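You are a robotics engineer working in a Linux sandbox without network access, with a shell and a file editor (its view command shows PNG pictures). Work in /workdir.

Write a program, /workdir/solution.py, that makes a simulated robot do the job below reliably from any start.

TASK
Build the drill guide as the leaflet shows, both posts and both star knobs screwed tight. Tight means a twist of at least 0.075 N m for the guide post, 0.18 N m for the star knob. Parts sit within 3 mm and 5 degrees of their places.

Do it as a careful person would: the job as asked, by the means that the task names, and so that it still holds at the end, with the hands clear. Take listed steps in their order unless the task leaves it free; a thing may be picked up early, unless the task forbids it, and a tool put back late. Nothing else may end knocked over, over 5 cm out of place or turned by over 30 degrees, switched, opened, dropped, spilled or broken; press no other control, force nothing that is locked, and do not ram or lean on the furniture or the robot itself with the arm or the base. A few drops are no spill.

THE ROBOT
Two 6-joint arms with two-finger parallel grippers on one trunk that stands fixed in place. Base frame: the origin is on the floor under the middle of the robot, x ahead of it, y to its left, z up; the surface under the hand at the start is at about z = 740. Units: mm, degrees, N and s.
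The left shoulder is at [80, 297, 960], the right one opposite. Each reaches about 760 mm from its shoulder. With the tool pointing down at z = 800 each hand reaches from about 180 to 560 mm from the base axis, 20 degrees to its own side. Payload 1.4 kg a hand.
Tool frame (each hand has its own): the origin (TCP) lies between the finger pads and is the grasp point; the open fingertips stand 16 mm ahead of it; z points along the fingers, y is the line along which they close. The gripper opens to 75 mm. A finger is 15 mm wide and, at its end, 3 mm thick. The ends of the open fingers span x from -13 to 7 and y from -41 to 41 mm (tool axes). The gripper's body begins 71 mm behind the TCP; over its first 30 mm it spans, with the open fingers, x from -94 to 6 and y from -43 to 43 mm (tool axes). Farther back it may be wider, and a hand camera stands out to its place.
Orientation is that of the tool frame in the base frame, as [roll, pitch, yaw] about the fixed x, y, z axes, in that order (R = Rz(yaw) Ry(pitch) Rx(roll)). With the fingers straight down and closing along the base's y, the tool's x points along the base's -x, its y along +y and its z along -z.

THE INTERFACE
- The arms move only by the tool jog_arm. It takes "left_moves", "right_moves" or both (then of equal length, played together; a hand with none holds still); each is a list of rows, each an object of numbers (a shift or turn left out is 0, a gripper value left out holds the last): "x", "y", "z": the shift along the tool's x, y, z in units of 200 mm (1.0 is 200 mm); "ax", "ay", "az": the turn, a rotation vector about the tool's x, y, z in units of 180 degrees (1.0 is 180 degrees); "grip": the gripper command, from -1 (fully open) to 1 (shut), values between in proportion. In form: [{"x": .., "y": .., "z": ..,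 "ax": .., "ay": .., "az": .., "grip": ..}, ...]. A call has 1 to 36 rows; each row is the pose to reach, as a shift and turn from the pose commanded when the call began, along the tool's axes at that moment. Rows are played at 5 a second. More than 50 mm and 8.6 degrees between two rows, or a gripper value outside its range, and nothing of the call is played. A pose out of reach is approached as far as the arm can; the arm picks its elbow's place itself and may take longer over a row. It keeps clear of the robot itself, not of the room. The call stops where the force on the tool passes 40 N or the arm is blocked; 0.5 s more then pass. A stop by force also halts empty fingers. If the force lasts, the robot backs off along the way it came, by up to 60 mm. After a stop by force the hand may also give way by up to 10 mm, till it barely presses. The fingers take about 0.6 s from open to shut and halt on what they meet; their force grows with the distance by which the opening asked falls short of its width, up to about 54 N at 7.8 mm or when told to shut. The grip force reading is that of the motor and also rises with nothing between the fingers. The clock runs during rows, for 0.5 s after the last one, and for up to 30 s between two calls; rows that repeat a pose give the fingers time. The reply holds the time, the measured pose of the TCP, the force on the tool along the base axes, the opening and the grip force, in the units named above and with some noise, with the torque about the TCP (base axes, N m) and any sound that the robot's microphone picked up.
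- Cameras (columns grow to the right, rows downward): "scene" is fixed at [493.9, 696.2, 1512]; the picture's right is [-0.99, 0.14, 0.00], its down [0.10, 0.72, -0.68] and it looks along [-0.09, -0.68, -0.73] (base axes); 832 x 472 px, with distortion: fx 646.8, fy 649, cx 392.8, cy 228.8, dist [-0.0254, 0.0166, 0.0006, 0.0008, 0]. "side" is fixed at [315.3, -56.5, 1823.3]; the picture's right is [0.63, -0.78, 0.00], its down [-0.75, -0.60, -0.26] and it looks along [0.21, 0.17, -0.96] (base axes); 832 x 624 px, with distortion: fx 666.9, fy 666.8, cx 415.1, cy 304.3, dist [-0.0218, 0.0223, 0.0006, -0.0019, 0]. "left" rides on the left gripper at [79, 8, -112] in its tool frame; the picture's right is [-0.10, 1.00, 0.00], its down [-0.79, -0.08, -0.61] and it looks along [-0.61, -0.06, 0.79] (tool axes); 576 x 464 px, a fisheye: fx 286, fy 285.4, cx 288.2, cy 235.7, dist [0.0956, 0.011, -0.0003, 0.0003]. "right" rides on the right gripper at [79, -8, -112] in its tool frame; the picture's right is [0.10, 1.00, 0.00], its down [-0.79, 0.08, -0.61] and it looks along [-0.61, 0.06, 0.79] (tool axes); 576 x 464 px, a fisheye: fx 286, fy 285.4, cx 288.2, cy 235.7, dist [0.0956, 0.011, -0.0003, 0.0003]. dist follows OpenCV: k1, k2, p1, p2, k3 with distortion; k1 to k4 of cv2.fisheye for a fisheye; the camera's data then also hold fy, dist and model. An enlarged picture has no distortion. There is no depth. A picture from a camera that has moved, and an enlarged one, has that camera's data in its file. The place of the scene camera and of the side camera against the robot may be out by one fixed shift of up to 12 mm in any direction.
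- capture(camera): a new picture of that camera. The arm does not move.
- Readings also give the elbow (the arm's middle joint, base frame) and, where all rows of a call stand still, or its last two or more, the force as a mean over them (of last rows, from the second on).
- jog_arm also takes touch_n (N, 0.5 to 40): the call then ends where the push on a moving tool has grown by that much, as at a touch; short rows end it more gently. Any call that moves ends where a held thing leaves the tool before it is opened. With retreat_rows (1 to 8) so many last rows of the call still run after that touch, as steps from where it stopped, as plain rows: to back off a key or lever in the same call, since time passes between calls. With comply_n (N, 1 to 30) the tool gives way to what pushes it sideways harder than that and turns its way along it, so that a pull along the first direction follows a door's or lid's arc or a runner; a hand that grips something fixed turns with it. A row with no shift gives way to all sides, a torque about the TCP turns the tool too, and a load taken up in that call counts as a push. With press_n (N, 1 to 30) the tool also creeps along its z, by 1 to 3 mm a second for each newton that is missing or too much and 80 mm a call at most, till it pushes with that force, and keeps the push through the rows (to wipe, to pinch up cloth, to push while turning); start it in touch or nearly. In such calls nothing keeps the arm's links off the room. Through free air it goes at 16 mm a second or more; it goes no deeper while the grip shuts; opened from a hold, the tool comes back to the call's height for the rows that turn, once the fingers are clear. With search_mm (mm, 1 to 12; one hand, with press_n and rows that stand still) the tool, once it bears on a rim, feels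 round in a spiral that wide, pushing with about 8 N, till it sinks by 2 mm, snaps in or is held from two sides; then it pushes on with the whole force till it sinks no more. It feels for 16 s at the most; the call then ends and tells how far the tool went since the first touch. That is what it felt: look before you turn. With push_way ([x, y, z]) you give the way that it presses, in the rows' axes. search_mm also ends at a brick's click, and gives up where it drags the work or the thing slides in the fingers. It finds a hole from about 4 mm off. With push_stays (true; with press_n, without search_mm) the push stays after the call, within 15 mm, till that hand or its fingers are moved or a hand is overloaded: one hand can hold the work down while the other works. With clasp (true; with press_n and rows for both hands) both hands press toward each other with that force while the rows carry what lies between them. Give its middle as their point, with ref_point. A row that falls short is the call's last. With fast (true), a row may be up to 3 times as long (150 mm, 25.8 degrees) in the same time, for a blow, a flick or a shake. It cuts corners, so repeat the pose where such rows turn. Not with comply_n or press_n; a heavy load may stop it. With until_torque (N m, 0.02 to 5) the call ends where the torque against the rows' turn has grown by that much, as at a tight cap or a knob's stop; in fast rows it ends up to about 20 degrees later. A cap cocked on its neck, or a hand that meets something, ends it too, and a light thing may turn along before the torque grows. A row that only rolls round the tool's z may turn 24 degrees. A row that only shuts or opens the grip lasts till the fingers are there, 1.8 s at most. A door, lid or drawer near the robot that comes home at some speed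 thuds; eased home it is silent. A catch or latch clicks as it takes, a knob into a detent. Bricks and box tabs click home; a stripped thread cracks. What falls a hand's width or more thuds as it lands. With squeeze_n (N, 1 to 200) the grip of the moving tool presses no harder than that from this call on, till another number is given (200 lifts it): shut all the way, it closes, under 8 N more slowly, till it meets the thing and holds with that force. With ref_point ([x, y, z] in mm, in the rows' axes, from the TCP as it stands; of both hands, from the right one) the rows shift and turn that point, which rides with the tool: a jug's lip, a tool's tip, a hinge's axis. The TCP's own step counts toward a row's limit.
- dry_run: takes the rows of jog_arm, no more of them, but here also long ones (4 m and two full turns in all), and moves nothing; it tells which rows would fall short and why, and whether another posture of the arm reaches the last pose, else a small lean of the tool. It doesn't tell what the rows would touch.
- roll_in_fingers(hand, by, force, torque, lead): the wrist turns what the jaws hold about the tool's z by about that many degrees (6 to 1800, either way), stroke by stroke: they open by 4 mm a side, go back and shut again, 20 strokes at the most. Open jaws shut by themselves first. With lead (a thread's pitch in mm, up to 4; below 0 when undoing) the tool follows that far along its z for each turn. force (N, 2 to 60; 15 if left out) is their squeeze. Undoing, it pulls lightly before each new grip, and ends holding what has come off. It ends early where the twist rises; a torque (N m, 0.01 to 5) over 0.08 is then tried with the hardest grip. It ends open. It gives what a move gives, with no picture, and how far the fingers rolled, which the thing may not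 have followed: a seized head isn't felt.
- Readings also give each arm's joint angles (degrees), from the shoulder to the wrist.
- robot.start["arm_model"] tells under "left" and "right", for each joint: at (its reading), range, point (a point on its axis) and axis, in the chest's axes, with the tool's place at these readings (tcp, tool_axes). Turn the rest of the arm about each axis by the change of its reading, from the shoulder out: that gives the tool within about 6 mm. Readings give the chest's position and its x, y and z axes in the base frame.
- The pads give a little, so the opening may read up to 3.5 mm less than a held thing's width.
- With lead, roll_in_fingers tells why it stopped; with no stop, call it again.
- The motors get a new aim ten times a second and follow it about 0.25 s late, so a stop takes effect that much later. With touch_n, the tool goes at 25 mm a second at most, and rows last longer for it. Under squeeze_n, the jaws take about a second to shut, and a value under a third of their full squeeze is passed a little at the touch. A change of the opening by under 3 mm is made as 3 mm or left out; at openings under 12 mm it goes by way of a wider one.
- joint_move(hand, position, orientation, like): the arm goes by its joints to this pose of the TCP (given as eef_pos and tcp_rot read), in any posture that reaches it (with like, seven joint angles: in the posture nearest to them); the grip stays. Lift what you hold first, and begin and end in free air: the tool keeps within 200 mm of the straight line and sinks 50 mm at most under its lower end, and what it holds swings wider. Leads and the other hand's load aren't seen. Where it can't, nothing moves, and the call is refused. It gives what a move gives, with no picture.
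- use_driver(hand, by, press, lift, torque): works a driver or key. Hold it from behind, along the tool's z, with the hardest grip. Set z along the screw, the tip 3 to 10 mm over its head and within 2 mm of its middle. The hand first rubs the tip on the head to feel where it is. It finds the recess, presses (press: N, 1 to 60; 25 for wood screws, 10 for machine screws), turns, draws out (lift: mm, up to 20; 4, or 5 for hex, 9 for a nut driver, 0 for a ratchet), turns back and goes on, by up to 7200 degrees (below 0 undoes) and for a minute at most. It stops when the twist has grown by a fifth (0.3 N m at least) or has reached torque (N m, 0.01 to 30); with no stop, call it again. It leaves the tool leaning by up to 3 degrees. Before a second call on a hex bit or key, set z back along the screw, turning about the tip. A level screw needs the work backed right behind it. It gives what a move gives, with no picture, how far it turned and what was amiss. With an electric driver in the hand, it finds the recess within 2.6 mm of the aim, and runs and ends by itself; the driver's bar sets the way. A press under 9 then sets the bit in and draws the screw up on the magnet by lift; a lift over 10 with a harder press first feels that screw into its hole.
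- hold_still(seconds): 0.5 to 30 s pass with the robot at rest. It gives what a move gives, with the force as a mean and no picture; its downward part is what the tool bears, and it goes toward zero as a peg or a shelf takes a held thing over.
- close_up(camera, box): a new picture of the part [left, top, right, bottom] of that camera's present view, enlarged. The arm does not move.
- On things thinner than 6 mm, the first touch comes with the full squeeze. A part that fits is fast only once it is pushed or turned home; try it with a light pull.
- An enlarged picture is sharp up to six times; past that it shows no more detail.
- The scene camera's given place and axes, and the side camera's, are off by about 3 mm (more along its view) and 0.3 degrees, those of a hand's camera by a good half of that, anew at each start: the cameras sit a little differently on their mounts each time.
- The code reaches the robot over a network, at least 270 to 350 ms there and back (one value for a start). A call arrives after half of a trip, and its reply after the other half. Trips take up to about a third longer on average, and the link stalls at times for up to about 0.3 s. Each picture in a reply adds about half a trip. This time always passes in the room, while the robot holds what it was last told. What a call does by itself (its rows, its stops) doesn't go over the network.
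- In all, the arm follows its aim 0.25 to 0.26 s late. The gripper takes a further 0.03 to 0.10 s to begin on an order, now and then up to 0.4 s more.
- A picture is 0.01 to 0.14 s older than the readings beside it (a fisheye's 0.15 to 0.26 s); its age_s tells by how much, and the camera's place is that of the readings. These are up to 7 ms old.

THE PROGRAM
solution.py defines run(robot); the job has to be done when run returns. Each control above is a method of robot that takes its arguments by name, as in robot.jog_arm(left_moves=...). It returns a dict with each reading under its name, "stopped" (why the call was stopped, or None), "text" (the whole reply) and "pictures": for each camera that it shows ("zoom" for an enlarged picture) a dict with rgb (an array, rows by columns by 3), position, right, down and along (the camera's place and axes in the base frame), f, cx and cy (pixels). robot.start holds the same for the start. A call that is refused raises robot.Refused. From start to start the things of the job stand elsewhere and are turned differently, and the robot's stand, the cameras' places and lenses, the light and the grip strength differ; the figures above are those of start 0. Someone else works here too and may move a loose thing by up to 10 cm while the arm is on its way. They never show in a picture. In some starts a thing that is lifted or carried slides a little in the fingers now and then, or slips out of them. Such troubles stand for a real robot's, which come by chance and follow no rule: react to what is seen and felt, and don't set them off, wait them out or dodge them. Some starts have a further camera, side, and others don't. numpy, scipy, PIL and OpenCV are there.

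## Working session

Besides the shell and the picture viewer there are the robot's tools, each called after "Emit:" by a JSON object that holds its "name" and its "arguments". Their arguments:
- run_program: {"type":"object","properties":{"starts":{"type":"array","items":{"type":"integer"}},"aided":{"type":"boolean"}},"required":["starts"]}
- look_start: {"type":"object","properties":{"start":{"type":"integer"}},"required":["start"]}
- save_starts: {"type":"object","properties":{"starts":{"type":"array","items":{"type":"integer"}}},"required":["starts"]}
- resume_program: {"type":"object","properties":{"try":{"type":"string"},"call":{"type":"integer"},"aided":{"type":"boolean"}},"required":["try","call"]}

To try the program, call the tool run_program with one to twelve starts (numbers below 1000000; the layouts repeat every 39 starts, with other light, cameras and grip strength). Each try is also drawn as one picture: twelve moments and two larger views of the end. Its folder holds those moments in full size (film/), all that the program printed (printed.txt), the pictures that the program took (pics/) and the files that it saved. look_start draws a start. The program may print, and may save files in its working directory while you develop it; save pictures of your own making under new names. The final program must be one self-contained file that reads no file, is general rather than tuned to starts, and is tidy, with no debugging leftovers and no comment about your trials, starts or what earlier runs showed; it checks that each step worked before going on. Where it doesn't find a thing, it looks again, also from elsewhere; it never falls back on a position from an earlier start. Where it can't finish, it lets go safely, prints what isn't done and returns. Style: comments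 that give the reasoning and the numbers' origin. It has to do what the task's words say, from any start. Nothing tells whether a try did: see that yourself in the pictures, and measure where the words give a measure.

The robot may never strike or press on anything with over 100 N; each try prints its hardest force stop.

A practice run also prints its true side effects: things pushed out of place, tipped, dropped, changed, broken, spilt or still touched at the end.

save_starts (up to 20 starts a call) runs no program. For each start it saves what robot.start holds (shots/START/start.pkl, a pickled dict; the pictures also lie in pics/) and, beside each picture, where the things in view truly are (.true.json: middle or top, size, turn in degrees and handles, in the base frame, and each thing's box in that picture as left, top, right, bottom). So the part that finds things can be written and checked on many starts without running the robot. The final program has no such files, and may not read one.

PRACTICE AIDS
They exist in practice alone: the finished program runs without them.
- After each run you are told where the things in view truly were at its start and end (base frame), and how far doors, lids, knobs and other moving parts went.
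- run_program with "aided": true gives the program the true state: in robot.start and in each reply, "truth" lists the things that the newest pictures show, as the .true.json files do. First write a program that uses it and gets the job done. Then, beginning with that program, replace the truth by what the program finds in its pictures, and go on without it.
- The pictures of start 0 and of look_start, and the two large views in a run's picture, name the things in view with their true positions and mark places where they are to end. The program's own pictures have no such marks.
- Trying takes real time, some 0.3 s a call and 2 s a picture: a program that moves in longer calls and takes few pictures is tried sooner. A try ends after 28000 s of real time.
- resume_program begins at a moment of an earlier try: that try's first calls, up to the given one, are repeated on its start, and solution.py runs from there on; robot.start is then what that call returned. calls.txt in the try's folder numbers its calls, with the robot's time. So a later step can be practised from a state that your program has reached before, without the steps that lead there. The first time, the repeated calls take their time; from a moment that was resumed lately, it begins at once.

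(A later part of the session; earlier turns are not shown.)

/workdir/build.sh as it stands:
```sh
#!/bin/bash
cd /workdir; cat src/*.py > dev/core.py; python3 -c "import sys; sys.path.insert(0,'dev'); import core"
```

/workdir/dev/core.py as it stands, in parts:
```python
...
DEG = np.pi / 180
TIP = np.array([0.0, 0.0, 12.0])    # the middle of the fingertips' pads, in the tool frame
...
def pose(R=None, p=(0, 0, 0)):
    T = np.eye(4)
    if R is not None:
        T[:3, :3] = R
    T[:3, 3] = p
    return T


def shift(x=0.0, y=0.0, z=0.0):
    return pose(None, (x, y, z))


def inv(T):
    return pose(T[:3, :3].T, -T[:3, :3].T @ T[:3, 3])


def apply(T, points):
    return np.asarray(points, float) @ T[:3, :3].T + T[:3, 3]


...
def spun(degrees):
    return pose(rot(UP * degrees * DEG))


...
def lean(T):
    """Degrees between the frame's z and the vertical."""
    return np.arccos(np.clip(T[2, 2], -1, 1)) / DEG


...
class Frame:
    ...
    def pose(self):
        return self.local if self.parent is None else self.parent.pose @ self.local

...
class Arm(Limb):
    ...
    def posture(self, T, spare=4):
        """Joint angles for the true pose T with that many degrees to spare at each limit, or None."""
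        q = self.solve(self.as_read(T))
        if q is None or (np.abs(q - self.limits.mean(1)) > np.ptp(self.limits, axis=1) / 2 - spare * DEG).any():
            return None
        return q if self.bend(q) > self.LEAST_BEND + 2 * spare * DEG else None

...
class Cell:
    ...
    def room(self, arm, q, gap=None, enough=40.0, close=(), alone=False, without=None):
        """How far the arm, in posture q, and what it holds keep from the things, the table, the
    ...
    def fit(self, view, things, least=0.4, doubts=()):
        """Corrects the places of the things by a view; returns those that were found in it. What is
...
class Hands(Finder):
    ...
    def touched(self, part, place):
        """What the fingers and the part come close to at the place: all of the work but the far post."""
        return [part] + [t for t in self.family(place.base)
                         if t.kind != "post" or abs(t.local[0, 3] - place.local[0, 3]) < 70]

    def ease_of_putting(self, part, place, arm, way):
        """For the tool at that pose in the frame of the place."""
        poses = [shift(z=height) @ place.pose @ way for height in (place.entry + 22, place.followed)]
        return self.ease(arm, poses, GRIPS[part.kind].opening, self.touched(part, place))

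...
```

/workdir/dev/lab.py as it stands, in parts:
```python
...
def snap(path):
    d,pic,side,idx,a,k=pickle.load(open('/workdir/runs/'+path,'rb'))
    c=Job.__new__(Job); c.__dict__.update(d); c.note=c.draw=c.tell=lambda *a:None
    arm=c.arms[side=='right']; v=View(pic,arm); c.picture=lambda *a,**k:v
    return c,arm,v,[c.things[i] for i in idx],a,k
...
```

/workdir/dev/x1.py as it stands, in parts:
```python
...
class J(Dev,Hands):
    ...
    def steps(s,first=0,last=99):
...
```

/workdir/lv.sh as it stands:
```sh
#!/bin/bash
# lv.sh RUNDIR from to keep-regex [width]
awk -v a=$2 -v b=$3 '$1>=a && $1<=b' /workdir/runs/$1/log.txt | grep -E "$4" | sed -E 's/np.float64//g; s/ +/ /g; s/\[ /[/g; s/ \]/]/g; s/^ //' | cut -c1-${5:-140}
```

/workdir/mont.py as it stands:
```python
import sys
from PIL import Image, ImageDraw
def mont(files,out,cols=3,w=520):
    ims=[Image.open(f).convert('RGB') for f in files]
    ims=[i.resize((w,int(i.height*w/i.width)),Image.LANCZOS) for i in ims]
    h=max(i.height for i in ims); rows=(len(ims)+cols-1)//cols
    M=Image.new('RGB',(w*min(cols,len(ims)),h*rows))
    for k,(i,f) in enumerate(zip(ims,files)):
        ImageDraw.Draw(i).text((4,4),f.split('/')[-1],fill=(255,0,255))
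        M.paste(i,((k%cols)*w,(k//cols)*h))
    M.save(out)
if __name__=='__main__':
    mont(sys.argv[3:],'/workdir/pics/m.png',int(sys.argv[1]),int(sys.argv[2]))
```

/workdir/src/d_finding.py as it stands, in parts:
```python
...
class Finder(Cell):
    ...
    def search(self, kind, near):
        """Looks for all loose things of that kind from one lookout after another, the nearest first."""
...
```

```bash
cd /workdir; ./lv.sh 037_start67 665 900 "FAILED|GAVE|released|believed|plan|relay|viewpoint|STOP|lifted|closed|route|way" 170 | head -40; awk '/def room\(/,/def settle\(/' src/c_motion.py
```

```text
665 1288 FAILED the carriage was dropped
671 1295 carriage believed [660.86 -142.31 762.26] foot 760.7 lean 88.2 true [659. -144. 758.] [733. 783.] 89 -70.0
671 1295 relay carriage right -18.27 (250, 138, 28, 0) to [403.23 268.1 757.52] 90
682 1330 carriage believed [662.93 -145. 759.37] foot 758.1 lean 88.6 true [660. -144. 758.] [733. 783.] 89 -69.0
683 1333 closed 32.5 56.8 [-1.4 -0.71 1.37]
687 1337 lifted 32.5 [-0.04 -0.32 -6.47] [-0.49 -0.09 0.71 -0.4 0.1 0.07]
687 1337 carriage believed [650.54 -147.52 806.89] foot 809.0 lean 92.4 true [646. -147. 803.] [777. 829.] 93 -68.0
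696 1357 FAILED the carriage is no longer where it was
701 1366 carriage believed [402.79 331.17 764.52] foot 764.8 lean 90.3 true [403. 331. 758.] [734. 782.] 90 4.0
701 1366 plan carriage left -15.9 (270, 54, 94, 0)
708 1385 carriage believed [401.4 332.27 763.44] foot 763.7 lean 90.3 true [403. 331. 758.] [734. 782.] 90 4.0
709 1387 closed 9.2 57.6 [0.02 -0.54 0.02]
713 1393 lifted 9.2 [-0.24 -0.32 -5.12] [-65.34 0.24 43.17 -0.18 -44.46 0.05]
713 1393 carriage believed [402.6 353.8 798.89] foot 761.1 lean 43.4 true [404. 354. 795.] [740. 849.] 44 3.0
713 1393 FAILED the left hand can't get there
713 1393 FAILED the left hand can't get there
713 1393 FAILED the left hand can't get there
713 1393 FAILED the left hand can't get there
713 1393 FAILED the left hand can't get there
713 1393 GAVE UP the left hand can't get there
718 1412 plan yoke right -1.34 (-50, 10, None, 0)
730 1428 yoke believed [449.3 -254.19 747.98] foot 740.0 lean 0.1 true [446. -253. 748.] [740. 756.] 0 -93.0
731 1430 closed 69.8 34.0 [0.24 -0.14 0.73]
733 1432 lifted 69.8 [0.34 -0.08 -2.68] [0.23 0.09 0.77 0.05 0.09 -0.06]
733 1432 yoke believed [449.22 -254.26 794.81] foot 786.8 lean 0.3 true [445. -253. 794.] [786. 802.] 1 -93.0
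734 1437 FAILED the yoke was dropped
737 1439 yoke believed [436.32 -255.76 748.] foot 740.0 lean 0.0 true [432. -255. 748.] [740. 756.] 0 -85.0
737 1439 plan yoke right -1.54 (-50, 10, None, 0)
746 1453 yoke believed [435.59 -256.11 748.] foot 740.0 lean 0.0 true [432. -255. 748.] [740. 756.] 0 -85.0
747 1455 closed 69.8 38.2 [2.19 0.13 1.84]
749 1457 lifted 69.8 [0.05 0.21 -2.37] [-0.11 0.03 -0.61 0.1 -0.12 0.02]
749 1457 yoke believed [436.02 -255.63 794.22] foot 786.2 lean 0.2 true [432. -254. 794.] [785. 802.] 0 -85.0
753 1468 viewpoint 0.42 [44.63 -37.12 137.53 20.24 87.61 -0.8]
774 1492 released [1.37 0.] [0.26 0.07 0.39] [359, 2] z906 t0 y-90
774 1492 plan knob right -0.77 (180, 10, None, 0)
783 1509 knob believed [373.65 -382.32 749.89] foot 740.0 lean 0.0 true [369. -381. 750.] [740. 760.] 0 1.0
784 1512 closed 27.9 32.5 [0.14 0.22 0.49]
786 1514 lifted 27.9 [0.06 -0.37 -2.31] [0.06 -0.03 -1.64 -0.05 0.3 0.05]
786 1514 knob believed [372.65 -378.71 796.9] foot 787.0 lean 0.4 true [369. -377. 796.] [786. 806.] 0 1.0
787 1518 FAILED the knob was dropped
    def room(self, arm, q, gap=None, enough=40.0, close=(), alone=False, without=None):
        """How far the arm, in posture q, and what it holds keep from the things, the table, the
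        trunk and, unless alone, the other arm. If things are named as close, the fingers and what they hold
        may touch these and the table. One thing may be left out altogether."""
        solids = arm.solids(q, gap)
        front, body = solids[:2], solids[2:]
        if arm.held:
            front.append((arm.held.shape, body[0][1] @ arm.held.local))
        # The other arm is given 20 mm more, since the robot's own guard stops short of it.
        least = clearance(front + body, [] if alone else self.other(arm).solids(), enough + 20) - 20
        least = clearance(front + body, self.fixtures, least)
        for shape, T in body if close else front + body:
            least = min(least, (shape.skin @ T[2, :3]).min() + T[2, 3] - TABLE)
        things = [thing for thing in self.things if thing not in (arm.held, without)]
        least = clearance(body, [(thing.shape, thing.pose) for thing in things], least)
        return clearance(front, [(thing.shape, thing.pose) for thing in things if thing not in close], least)

    def route(self, arm, nodes, gap, margin):
        """The shortest chain of the postures from the first to the second that keeps the margin from
        everything, each with the length of its leg; None if there is none."""
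        rooms = np.array([self.room(arm, q, gap) for q in nodes])
        nodes = np.array([q for i, q in enumerate(nodes) if i < 2 or rooms[i] > min(margin, *rooms[:2])])
        places = np.array([arm.forward(q)[0][:3, 3] for q in nodes])
        # A turn of the wrist sweeps the camera, some 150 mm from the fingers.
        lengths = norm(places[:, None] - places) + 150 * norm(nodes[:, None, 3:] - nodes[:, 3:]) + 1

        @functools.cache
        def is_free(i, j):
            done = 0.0
            while done < lengths[i, j]:
                q = nodes[i] + (nodes[j] - nodes[i]) * done / lengths[i, j]
                # Near both ends there may be no more room than the ends themselves have.
                need = min(margin, *(rooms[:2] - 2 + 0.1 * norm(places[:2] - arm.forward(q)[0][:3, 3])))
                spare = self.room(arm, q, gap, margin + 35) - need
                if spare < 0:
                    return False
                done += spare + 6
            return True

        costs = lengths + 40
        for _ in range(250):
            before = dijkstra(costs, indices=0, return_predecessors=True)[1]
            if before[1] < 0:
                break
            chain = [1]
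            while chain[0]:
                chain.insert(0, before[chain[0]])
            legs = list(zip(chain, chain[1:]))
            blocked = next((leg for leg in legs if not is_free(*leg)), None)
            if blocked is None:
                return [(nodes[j], lengths[i, j]) for i, j in legs]
            costs[blocked] = costs[blocked[::-1]] = 0
        return None

    def travel(self, arm, goal, gap=None, persist=True):
        """Goes to the true pose goal by a way that keeps clear of everything. It tries points over
        and behind both ends first and, if it is to persist, random postures near them after that."""
        end = arm.posture(goal, 2)
        if end is None or self.room(arm, end, gap) < 0:
            raise Blocked("the %s hand can't get there" % arm.side)
        ends, vias = [arm.q, end], []
        for T, rise, back in itertools.product((arm.pose, goal), (0, 40, 90, 150, 220), (0, 60, 150)):
            home = unit((arm.shoulder - T[:3, 3]) * [1, 1, 0])
            vias.append(arm.posture(shift(*(rise * UP + back * home)) @ T) if rise or back else None)
        for azimuth, far in itertools.product(np.array([-50, -20, 10, 40]) * np.sign(arm.shoulder[1]), (300, 450)):
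            point = apply(spun(azimuth), [far, 0, 0]) + [*arm.shoulder[:2], 1060]
            vias.append(arm.posture(tool_pose(point, azimuth, 25)))
        for margin in (18, 14, 10, 7) if persist else (18,):
            chain = self.route(arm, ends + [q for q in vias if q is not None], max(gap or 0, arm.gap), margin)
            if chain:
                break
            vias += [arm.posture(arm.pose_at(q + self.random.normal(0, size * DEG, 6)))
                     for q in ends for size in (4, 8, 16, 25) * 4]
        else:
            raise Blocked("no free way for the %s hand" % arm.side)
        aims, start = [], arm.q
        for q, length in chain:
            aims += [arm.forward(between)[0] for between in np.linspace(start, q, int(length / 45) + 2)[1:]]
            start = q
        self.note("travel", arm.side, len(chain), len(aims), goal[:3, 3], margin)  # DBG
        stopped = self.jog(arm, aims, gap)
        if stopped:
            raise Failed("the %s hand was stopped on its way: %s" % (arm.side, stopped))

    # Looking ---------------------------------------------------------------------------------

    def blockers(self, arm, thing):
        """What may hide the thing from this arm's camera."""
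        return (arm.solids()[:3] + self.other(arm).solids() + self.fixtures
                + [(other.shape, other.pose) for other in self.things if other is not thing])

    def picture(self, arm, points=None, border=12.0):
        """A view from the hand's camera; enlarged round the points, if they fill only a part of it."""
        # A picture is a little older than the readings, and the arm may still be settling.
        self.belief.loosen(arm, np.r_[np.zeros(len(arm.ERRORS) - 6), spread(0.15, 0.15, 0.03, 0.03)])
        box = None
        if points is not None:
            points = apply(inv(arm.camera.pose), points)
            pixels = arm.lens.project(points)
            size = np.array([arm.lens.width, arm.lens.height])
            low, high = pixels.min(0).clip(0, size), pixels.max(0).clip(0, size)
            # Enlargements are sharp up to six times, which is a box of 96 pixels.
            side = int(max(96, (high - low).max() + 2 * border * arm.lens.f[0] / norm(points).min()))
            if side < 380:
                corner = np.clip((low + high - side) / 2, 0, size - side).astype(int)
                box = np.r_[corner, corner + side].tolist()
        if box:
            picture = self.call("close_up", camera=arm.side, box=box)["pictures"]["zoom"]
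        else:
            picture = self.call("capture", camera=arm.side)["pictures"][arm.side]
        return View(picture, arm)

    def fit(self, view, things, least=0.4, doubts=()):
        """Corrects the places of the things by a view; returns those that were found in it. What is
        not where it was believed is sought again as if it had gone as far as each of the doubts."""
        found = []
        for thing in things:
            # A hand sees what it holds from so near that a right match gets 0.55 and more; but so does
            # a post that has slid lengthwise. The other hand sees it too poorly to move it far.
            own = thing.parent is view.arm
            best, after = max(least, 0.5 * own), None
            for doubt in (0,) if thing.parent is self.other(view.arm) else (0, *doubts):
                with self.belief.trial():
                    if doubt:
                        thing.doubt(doubt)
                    fit = Fit(view, thing, functools.partial(self.blockers, view.arm, thing)).run()
                    share = fit.count and fit.colour_share()  # DBG
                    good = (fit.support > max(best, least + 0.1 * bool(doubt)) and fit.surprise < 7
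                            and fit.count > 14 and fit.colour_share() > 0.25)
                    fit.count and self.note("  fit", view.arm.side, thing.kind, "sup %.2f n %d sur %.1f col %.2f" % (fit.support, fit.count, fit.surprise, share), ("DOUBT%d" % doubt if doubt else "") + str(good).replace("True", "ok" if doubt else "True"))  # DBG
                    if good:
                        fit.keep()
                        thing.support, thing.proof = fit.support, max(thing.proof, fit.support)
                        thing.eye = view.arm.camera.pose[:3, 3]
                        best, after = fit.support + 0.07, self.belief.saved()
                if own and best < 0.75:
                    continue
                # If something else of the same piece has been found, the piece has not moved.
                if after or fit.count < 40 or any(t.root is thing.root for t in found):
                    break
            if after:
                self.belief.restore(after)
                found.append(thing)
            else:
                thing.support, thing.proof = fit.support, thing.proof * np.exp(-fit.count / 120)
            thing.missed = not after and fit.count > 100
        self.draw(view, things, found)  # DBG
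        return found

    def look(self, arm, things, around=None, border=12.0, doubts=()):
        """Looks at the things, or at these points of them, and returns those that were found."""
        if around is None:
            around = np.vstack([apply(thing.pose, thing.shape.skin) for thing in things])
        return self.fit(self.picture(arm, around, border), things, doubts=doubts)

    def calibrate(self, arm):
        """Finds the camera's true place on the hand from the outline of the open fingers."""
        fingers = [Thing(self.belief, kind, arm, shift(y=side * arm.gap / 2), spread(0.25, 0.25, 0.2, 0.2))
                   for kind, side in (("finger+", 1), ("finger-", -1))]
        view = self.picture(arm, np.vstack([apply(f.pose, [(0, 0, 16), (0, 10, -15), (0, -10, -15)])
                                            for f in fingers]), 5)
        for finger in fingers:
            before = self.belief.saved()
            fit = Fit(view, finger, list).run()
            if fit.support > 0.4:
                fit.keep()
            else:
                self.belief.restore(before)
            self.note("  finger", fit.support, fit.surprise, difference(arm.mount, arm.camera.local) * [1, 1, 1, 57, 57, 57])  # DBG
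```

```bash
cd /workdir/dev; ../build.sh; ls ../runs/037_start67/snap | grep -E "^07[01]"; cat > k2.py <<'E'
from lab import *
c,arm,v,ts,a,k=snap('037_start67/snap/0713_3.pkl')
part=arm.held; print(part.kind, c.fit(v,[part],doubts=(4,12)), part.support, lean(part.pose))
place=c.steps[8]
way=inv(part.local); print('tool in part',way.round(2), 'tip',apply(way,TIP))
for turn in place.turns:
    for h in (place.entry+22, place.followed):
        T=shift(z=h)@place.pose@spun(turn)@way; q=arm.posture(T)
        print(turn,h,None if q is None else (q/DEG,c.room(arm,q,24,14,c.touched(part,place),alone=True)))
    print(c.ease_of_putting(part,place,arm,spun(turn)@way))
E
python3 k2.py
```

```text
0706_0.pkl
0708_1.pkl
0711_2.pkl
0713_3.pkl
carriage [<core.Thing object at 0x7fc33f171400>] 0.8155192201940737 43.352737866743915
tool in part [[  0.     1.    -0.     0.11]
 [  0.99  -0.    -0.16   7.3 ]
 [ -0.16  -0.    -0.99 110.7 ]
 [  0.     0.     0.     1.  ]] tip [ 0.07  5.36 98.86]
0 120.0 None
0 35 (array([44.7 , 32.77, 72.01, 66.12, 96.65, 44.37]), 14)
-inf
180 120.0 None
180 35 None
-inf
```

```bash
cd /workdir; ./lv.sh 037_start68 547 800 "FAILED|GAVE|released|believed|plan|relay|STOP|lifted|closed|likeness" 150 | head -40
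```

```text
550 1041 released [0, 0, 0] [0. 0. 0.] [355, 106] z736 t90 y-82
550 1041 FAILED the spring is not in its place
555 1048 spring believed [520.13 761.91 767.5] foot 740.0 lean 0.0 true [355. 106. 749.] [736. 763.] 90 -82.0
557 1048 spring believed [321.53 607.92 767.5] foot 740.0 lean 0.0 true [355. 106. 749.] [736. 763.] 90 -82.0
557 1048 plan spring left -0.97 (290, 20, None, 0)
562 1058 FAILED the spring is no longer where it was
590 1086 likenesses [0.66 0.64]
590 1086 spring believed [322.03 613.67 749.39] foot 749.6 lean 90.4 true [355. 106. 749.] [736. 763.] 90 -82.0
590 1086 plan spring left -20.89 (260, 72, 32, 1)
595 1098 FAILED the spring is no longer where it was
625 1129 likenesses [0.66 0.54]
625 1129 spring believed [323.2 633.32 749.35] foot 749.3 lean 90.0 true [355. 106. 749.] [736. 763.] 90 -82.0
625 1129 plan spring left -32.25 (90, -36, 32, 0)
625 1129 relay spring left -8.3 (90, -42, 32, 0) to [399.98 320.29 740.] 0
630 1143 FAILED the spring is no longer where it was
660 1172 likenesses [0.64 0.59]
660 1172 spring believed [322.25 618.97 749.32] foot 749.3 lean 90.0 true [355. 106. 749.] [736. 763.] 90 -82.0
660 1172 plan spring left -25.92 (260, 72, 32, 1)
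665 1184 FAILED the spring is no longer where it was
700 1224 likenesses [0.46 0.45]
700 1224 spring believed [355.4 100.79 759.02] foot 758.3 lean 88.4 true [355. 106. 749.] [736. 763.] 90 -82.0
726 1261 plan spring left -19.09 (260, 60, 32, 0)
731 1269 spring believed [371.25 110.5 767.5] foot 740.0 lean 0.0 true [355. 106. 749.] [736. 763.] 90 -82.0
732 1269 FAILED things have moved round the spring
732 1269 plan spring left -6.75 (90, 44, None, 0)
736 1279 spring believed [358.93 113.31 767.51] foot 740.0 lean 0.0 true [355. 106. 749.] [736. 763.] 90 -82.0
743 1290 spring believed [359.03 112.42 767.49] foot 740.0 lean 0.0 true [355. 106. 749.] [736. 763.] 90 -82.0
744 1292 closed 0.0 0.0 [-0.32 0.22 0.05]
746 1296 FAILED the spring did not come between the fingers
746 1296 GAVE UP the spring did not come between the fingers
747 1299 plan carriage right -3.61 (270, 28, None, 0)
754 1308 carriage believed [589.49 -172.24 806.34] foot 754.3 lean 0.1 true [587. -170. 806.] [754. 858.] 0 -76.0
755 1310 closed 9.2 50.6 [-0.15 0.32 0.58]
757 1312 lifted 9.2 [-5.76 -1.14 -4.75] [-1.03 -0.14 -0.25 0.02 -0.46 -0.2]
757 1312 carriage believed [583.56 -174.25 848.73] foot 796.7 lean 1.1 true [581. -173. 847.] [794. 900.] 2 -77.0
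758 1317 FAILED the carriage was dropped
764 1319 likenesses [0.69 0.54]
764 1319 carriage believed [500.54 -32.85 758.28] foot 757.1 lean 88.7 true [497. -32. 758.] [734. 782.] 90 -56.0
764 1319 relay carriage right -3.68 (270, 102, 28, 0) to [258.3 -152.74 757.52] 90
773 1349 carriage believed [500.57 -33.17 758.31] foot 757.4 lean 88.9 true [497. -32. 758.] [734. 782.] 90 -56.0
```

```bash
cd /workdir; ls runs/037_start68/ov | grep -E "^0(555|557|590|700|731|736)" | tr '\n' ' '; python3 - <<'E'
import glob,os
fs=[]
for n in ('0551','0555','0557','0590','0700','0731','0736','0743'):
    g=sorted(glob.glob(f'/workdir/runs/037_start68/ov/{n}*'),key=os.path.getmtime)
    if g: fs.append(g[-1])
os.system('python3 mont.py 4 420 '+' '.join(fs))
E
```

```text
0555_r3.jpg 0555_r4.jpg 0557_r0.jpg 0557_r9.jpg 0590_r4.jpg 0590_r5.jpg 0590_r6.jpg 0700_r0.jpg 0700_r1.jpg 0700_r9.jpg 0731_l5.jpg 0731_l6.jpg 0736_l0.jpg 0736_l1.jpg 
```

View /workdir/pics/m.png

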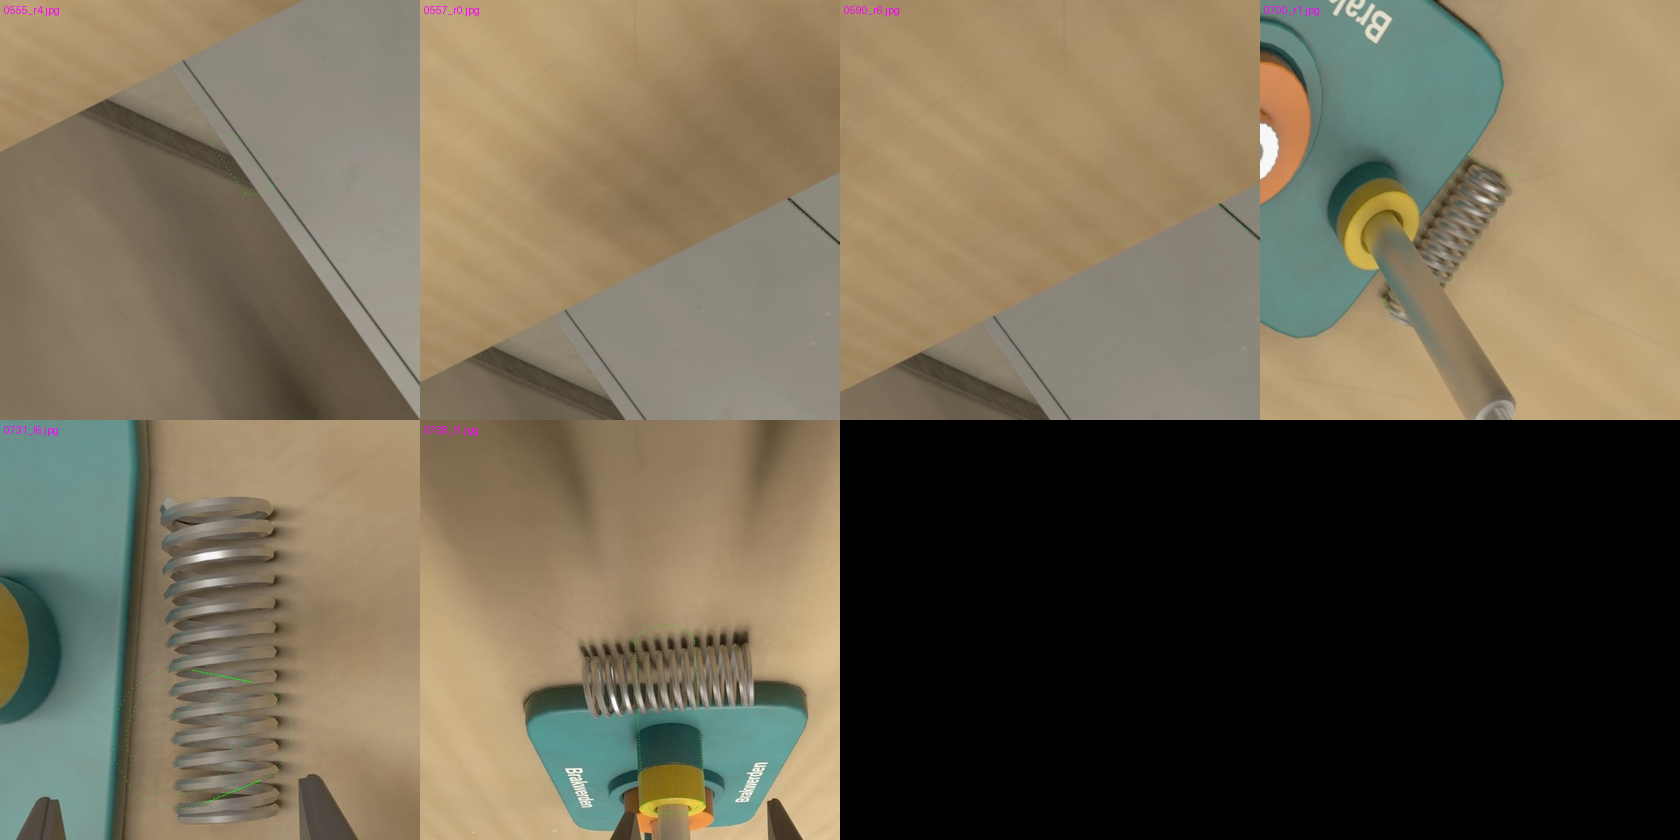

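```bash
cd /workdir; ./lv.sh 037_start68 700 732 "spring|painted" 120 | awk '!/try/ || $NF>0' | awk '$1==700 || $1>=726' | head -50; ./lv.sh 037_start68 555 557 "try spring" 120 | awk '$NF>0'
```

```text
700 1224 fit right spring sup 0.46 n 54 sur 0.5 col 1.00 True
700 1224 fit right spring sup 0.45 n 61 sur 2.8 col 1.00 True
700 1224 fit right spring sup 0.46 n 54 sur 0.5 col 1.00 True
700 1224 spring believed [355.4 100.79 759.02] foot 758.3 lean 88.4 true [355. 106. 749.] [736. 763.] 90 -82.0
726 1261 plan spring left -19.09 (260, 60, 32, 0)
729 1269 fit left spring sup 0.21 n 86 sur 1.3 col 1.00 False
729 1269 fit left spring sup 0.77 n 24 sur 0.7 col 1.00 True
730 1269 fit left spring sup 0.21 n 72 sur 1.5 col 1.00 False
730 1269 fit left spring sup 0.30 n 72 sur 1.9 col 1.00 DOUBT4False
731 1269 fit left spring sup 0.45 n 77 sur 0.1 col 1.00 True
731 1269 try spring [358.66 110.93] 0 0.45
731 1269 painted 0.65 False
731 1269 fit left spring sup 0.45 n 77 sur 0.1 col 1.00 True
731 1269 spring believed [371.25 110.5 767.5] foot 740.0 lean 0.0 true [355. 106. 749.] [736. 763.] 90 -82.0
732 1269 fit left spring sup 0.44 n 77 sur 0.3 col 1.00 True
732 1269 FAILED things have moved round the spring
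732 1269 plan spring left -6.75 (90, 44, None, 0)
555 1048 try spring [580.7 783.26] 0 0.46
556 1048 try spring [344.5 90.62] 0 0.44
556 1048 try spring [345.14 89.11] 3 0.44
556 1048 try spring [370.38 113.86] 90 0.52
556 1048 try spring [322.39 86.99] 90 0.36
557 1048 try spring [337.38 565.18] 0 0.79
```

```bash
cd /workdir; ./lv.sh 037_start66 92 125 "FAILED|released|believed|plan|relay|likeness" 150 | head -12;  ./lv.sh 037_start74 550 700 "FAILED|released|believed|plan|relay|likeness" 150 | head -12; python3 - <<'E'
import glob,os
fs=[]
for r,n in (('66','0095'),('66','0101'),('66','0100'),('74','0552'),('74','0553'),('74','0554'),('74','0623'),('74','0622')):
    g=sorted(glob.glob(f'/workdir/runs/037_start{r}/ov/{n}*'),key=os.path.getmtime)
    if g: fs.append(g[-1])
os.system('python3 mont.py 4 420 '+' '.join(fs))
E
```

```text
95 127 released [0] [0. 0. 0.] [357, -4] z735 t77 y-108
95 127 FAILED the insert is not in its place
101 135 insert believed [594.8 -108.77 760.09] foot 749.2 lean 25.0 true [357. -4. 763.] [735. 791.] 77 -108.0
101 135 FAILED the insert can't be brought to its place from where it seems to be
108 158 likenesses [0.74 0.62]
108 158 insert believed [580.74 -102.32 761.83] foot 761.9 lean 90.5 true [357. -4. 763.] [735. 791.] 77 -108.0
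108 158 FAILED the insert can't be brought to its place from where it seems to be
114 183 insert believed [593.42 -109.57 760.12] foot 749.3 lean 25.2 true [357. -4. 763.] [735. 791.] 77 -108.0
114 183 FAILED the insert can't be brought to its place from where it seems to be
117 203 FAILED the insert can't be brought to its place from where it seems to be
120 213 FAILED the insert can't be brought to its place from where it seems to be
124 224 insert believed [571.61 -89.52 752.] foot 740.0 lean 0.0 true [357. -4. 763.] [735. 791.] 77 -108.0
550 1018 FAILED the carriage was dropped
604 1163 likenesses [0.45 0.46]
604 1163 carriage believed [661.48 -185.77 760.06] foot 763.0 lean 93.3 true [561. -107. 784.] [727. 840.] 85 -83.0
617 1197 FAILED the carriage is nowhere to be seen
617 1197 relay carriage right -8.37 (270, -54, 28, 0) to [386.61 -435.32 757.52] 90
623 1208 FAILED the carriage is no longer where it was
679 1369 likenesses [0.53 0.55]
679 1369 carriage believed [661.07 -176.57 757.64] foot 756.4 lean 88.6 true [561. -107. 784.] [727. 840.] 85 -83.0
679 1369 relay carriage right -14.73 (260, -54, 28, 0) to [386.61 -435.32 757.52] 90
685 1388 FAILED the carriage is no longer where it was
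```

View /workdir/pics/m.png

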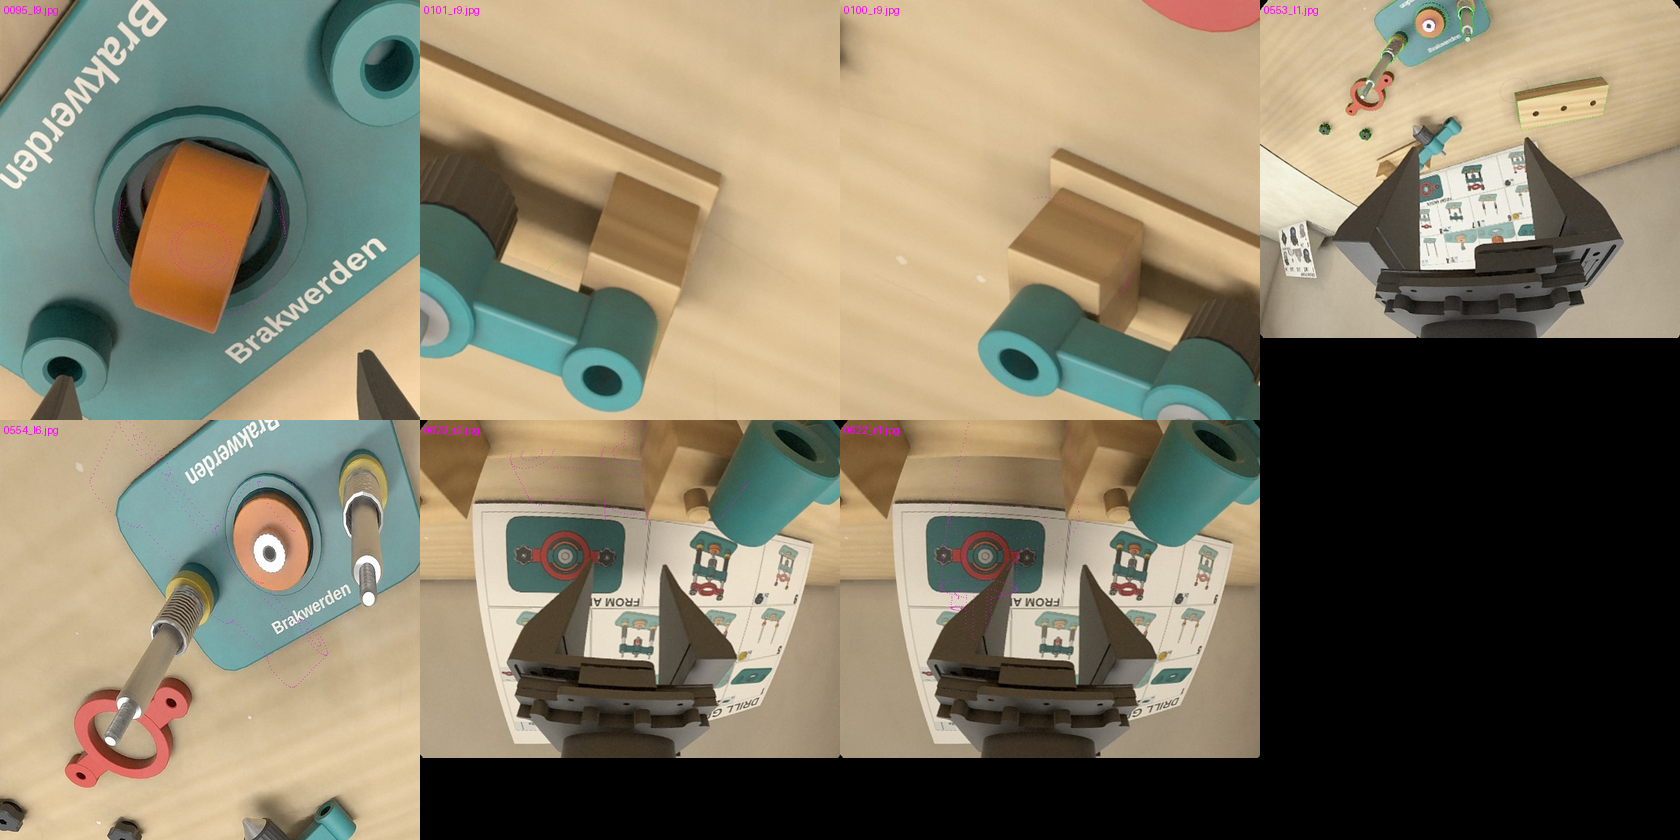

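```bash
cd /workdir; cat > /tmp/cs.py <<'E'
import glob,re,collections,numpy as np
res=collections.defaultdict(list)
for f in glob.glob('/workdir/runs/03[3467]_start*/log.txt'):
    L=open(f).read().split('\n')
    for i,l in enumerate(L):
        m=re.search(r'(\w+) believed \[\s*([-\d.]+)\s+([-\d.]+)\s+([-\d.]+)\s*\].*true \[\s*([-\d.]+)\s+([-\d.]+)\s+([-\d.]+)',l)
        if not m: continue
        k=m[1]; v=[float(x) for x in m.groups()[1:]]; d=np.hypot(v[0]-v[3],v[1]-v[4])
        # only those right after an identification
        back=L[max(0,i-8):i]
        if not any(' try ' in b for b in back): continue
        fit=[b for b in back if re.search(r'fit \w+ %s .*True'%k,b)]
        if not fit: continue
        mm=re.search(r'sup ([\d.]+) n (\d+).*col ([\d.]+)',fit[-1])
        res[k,d<45].append((float(mm[1]),int(mm[2]),float(mm[3])))
for key in sorted(res):
    a=np.array(res[key]); print(key,len(a),'sup',np.percentile(a[:,0],[2,10,50,90]).round(2),'n',np.percentile(a[:,1],[2,10,50,90]).round(),'col',np.percentile(a[:,2],[0,2,10,50,90,100]).round(2))
E
python3 /tmp/cs.py
```

```text
('base', np.True_) 43 sup [0.53 0.71 0.75 0.78] n [685. 711. 808. 880.] col [0.9  0.91 0.91 0.92 0.93 0.94]
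('bush', np.False_) 3 sup [0.52 0.52 0.52 0.6 ] n [16. 16. 18. 56.] col [1. 1. 1. 1. 1. 1.]
('bush', np.True_) 12 sup [0.53 0.58 0.66 0.74] n [35. 52. 80. 91.] col [1. 1. 1. 1. 1. 1.]
('carriage', np.False_) 5 sup [0.46 0.48 0.54 0.55] n [37. 46. 65. 76.] col [0.5  0.53 0.64 0.91 0.96 0.96]
('carriage', np.True_) 73 sup [0.52 0.65 0.71 0.79] n [172. 375. 591. 791.] col [0.62 0.67 0.71 0.79 0.84 0.97]
('insert', np.False_) 4 sup [0.53 0.59 0.76 0.79] n [18. 18. 42. 73.] col [0.3  0.3  0.3  0.49 0.7  0.71]
('insert', np.True_) 50 sup [0.71 0.73 0.78 0.8 ] n [126. 131. 166. 302.] col [0.91 0.95 0.99 0.99 1.   1.  ]
('knob', np.False_) 6 sup [0.46 0.48 0.52 0.56] n [ 21.  23.  63. 101.] col [1. 1. 1. 1. 1. 1.]
('knob', np.True_) 123 sup [0.52 0.68 0.73 0.8 ] n [ 52. 189. 249. 300.] col [1. 1. 1. 1. 1. 1.]
('post', np.False_) 1 sup [0.59 0.59 0.59 0.59] n [172. 172. 172. 172.] col [1. 1. 1. 1. 1. 1.]
('post', np.True_) 108 sup [0.48 0.53 0.65 0.73] n [100. 132. 161. 193.] col [1. 1. 1. 1. 1. 1.]
('rack', np.True_) 33 sup [0.69 0.73 0.8  0.83] n [187. 207. 233. 262.] col [1. 1. 1. 1. 1. 1.]
('seat', np.True_) 121 sup [0.59 0.64 0.73 0.8 ] n [ 79.  87. 117. 257.] col [0.8  0.84 1.   1.   1.   1.  ]
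('spring', np.False_) 11 sup [0.46 0.47 0.56 0.66] n [17. 19. 38. 50.] col [1. 1. 1. 1. 1. 1.]
('spring', np.True_) 134 sup [0.45 0.52 0.66 0.77] n [49. 59. 73. 77.] col [1. 1. 1. 1. 1. 1.]
('yoke', np.True_) 71 sup [0.64 0.65 0.74 0.81] n [443. 504. 610. 686.] col [0.96 0.97 0.97 0.99 1.   1.  ]
```

```bash
cd /workdir; awk '/^class Failed/,/^class Arm/' src/c_motion.py | head -40; awk '/def lower\(/,/def set_down/' src/e_hands.py;  awk '/def jog\(/,/def room\(/' src/c_motion.py
```

```text
class Failed(Exception):
    """A step that could not be done, or did not work."""


class Blocked(Failed):
    """A hand has no way to a pose; it has not moved."""


class Lost(Failed):
    """A thing is not where it was."""

    def __init__(self, thing, how="is no longer where it was"):
        super().__init__("the %s %s" % (thing.kind, how))
        self.kind, self.near = thing.kind, thing.middle
        thing.proof = 0.0


class Slipped(Lost):
    """A part has left the fingers."""


class Arm(Limb):
    def lower(self, arm, goal, force=6):
        """Creeps down to the true pose goal, or until the hand pushes with that force."""
        for _ in range(5):
            before = arm.read
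            path = arm.as_read(goal)[:3, 3] - before[:3, 3]
            depth = min(-path[2], 60)
            self.jog(arm, [arm.aim], rest=max(round(depth / CREEP), 1), press_n=force,
                     push_way=(unit(path) @ before[:3, :3]).tolist())
            self.note("  lower", depth, difference(before, arm.read) * [1, 1, 1, 57, 57, 57], arm.force)  # DBG
            gone = before[2, 3] - arm.read[2, 3]
            if gone < 15 or -path[2] - gone < 12:
                break

    def set_down(self, arm, T):
    def jog(self, arm, aims, gap=None, pace=1.0, rest=1, free=True, **options):
        """Plays a path of poses, as they are read. Returns why it was stopped, or None."""
        grip = {} if gap is None else {"grip": float(np.clip(1 - gap / 37.5, -1, 1))}
        aims = list(aims)
        while aims:
            # A call has 36 rows at the most, and a rotation vector tells of less than half a turn.
            path = [arm.aim]
            while aims and len(path) + rest <= 36 and norm(difference(arm.aim, path[-1])[3:]) < 168 * DEG:
                change = difference(path[-1], aims[0])
                n = int(max(norm(change[:3]) / 46, norm(change[3:]) / (8.4 * DEG)) / pace) + 1
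                path.append(moved(path[-1], change / n) if n > 1 else aims.pop(0))
            rows = []
            for aim in path[1:] + path[-1:] * (0 if aims else rest):
                change = inv(arm.aim) @ aim
                numbers = np.r_[change[:3, 3] / 200, rotvec(change) / np.pi].tolist()
                rows.append(dict(zip(("x", "y", "z", "ax", "ay", "az"), numbers), **grip))
            swing = arm.swing
            reply = self.call("jog_arm", **{arm.side + "_moves": rows}, **options)
            arm.jolt(arm.swing - swing)
            arm.aim = path[-1]
            if reply["stopped"] or "press_n" in options:
                arm.aim = arm.read
            if arm.held and (arm.gap < 3 or "left the tool" in (reply["stopped"] or "")):
                part, arm.held = arm.held, None
                lost = Slipped(part, "slipped out of the fingers")
                self.forget(part)
                raise lost
            if reply["stopped"]:
                return reply["stopped"]
        if free:
            # Part of a miss is the joints' friction, which stays; part is chance, which doesn't.
            miss = difference(arm.aim, arm.read)
            arm.aim = moved(arm.aim, miss * (0.6 if norm(miss[:3]) < 2.5 else 1))
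        return None

    def move(self, arm, T, **options):
        """A straight move to the true pose T."""
        if self.jog(arm, [arm.as_read(T, exact=True)], **options):
            raise Failed("the %s hand met something" % arm.side)

    def settle(self, arm, T, within=0.7, point=(0, 0, 0), tries=6, **options):
        """Goes to T and corrects until that point of the tool is so near its place sideways, and
        twice that in height: each move ends about 0.7 mm off, by chance. Corrections add up, so it
        gives up where something holds the hand back with more than the joints' usual friction."""
        for tried in range(tries):
            miss = apply(arm.pose, point) - apply(T, point)
            if tried and arm.force @ unit(miss) > 10:
                self.note("  HELD BACK", miss, arm.force)  # DBG
                break
            if norm(miss[:2]) < within and abs(miss[2]) < 2 * within and norm(difference(T, arm.pose)[3:]) < within * DEG:
                break
            self.move(arm, T, **options)

    def set_gap(self, arm, gap, **options):
        self.jog(arm, [arm.aim], gap, free=False, **options)

    def room(self, arm, q, gap=None, enough=40.0, close=(), alone=False, without=None):
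```

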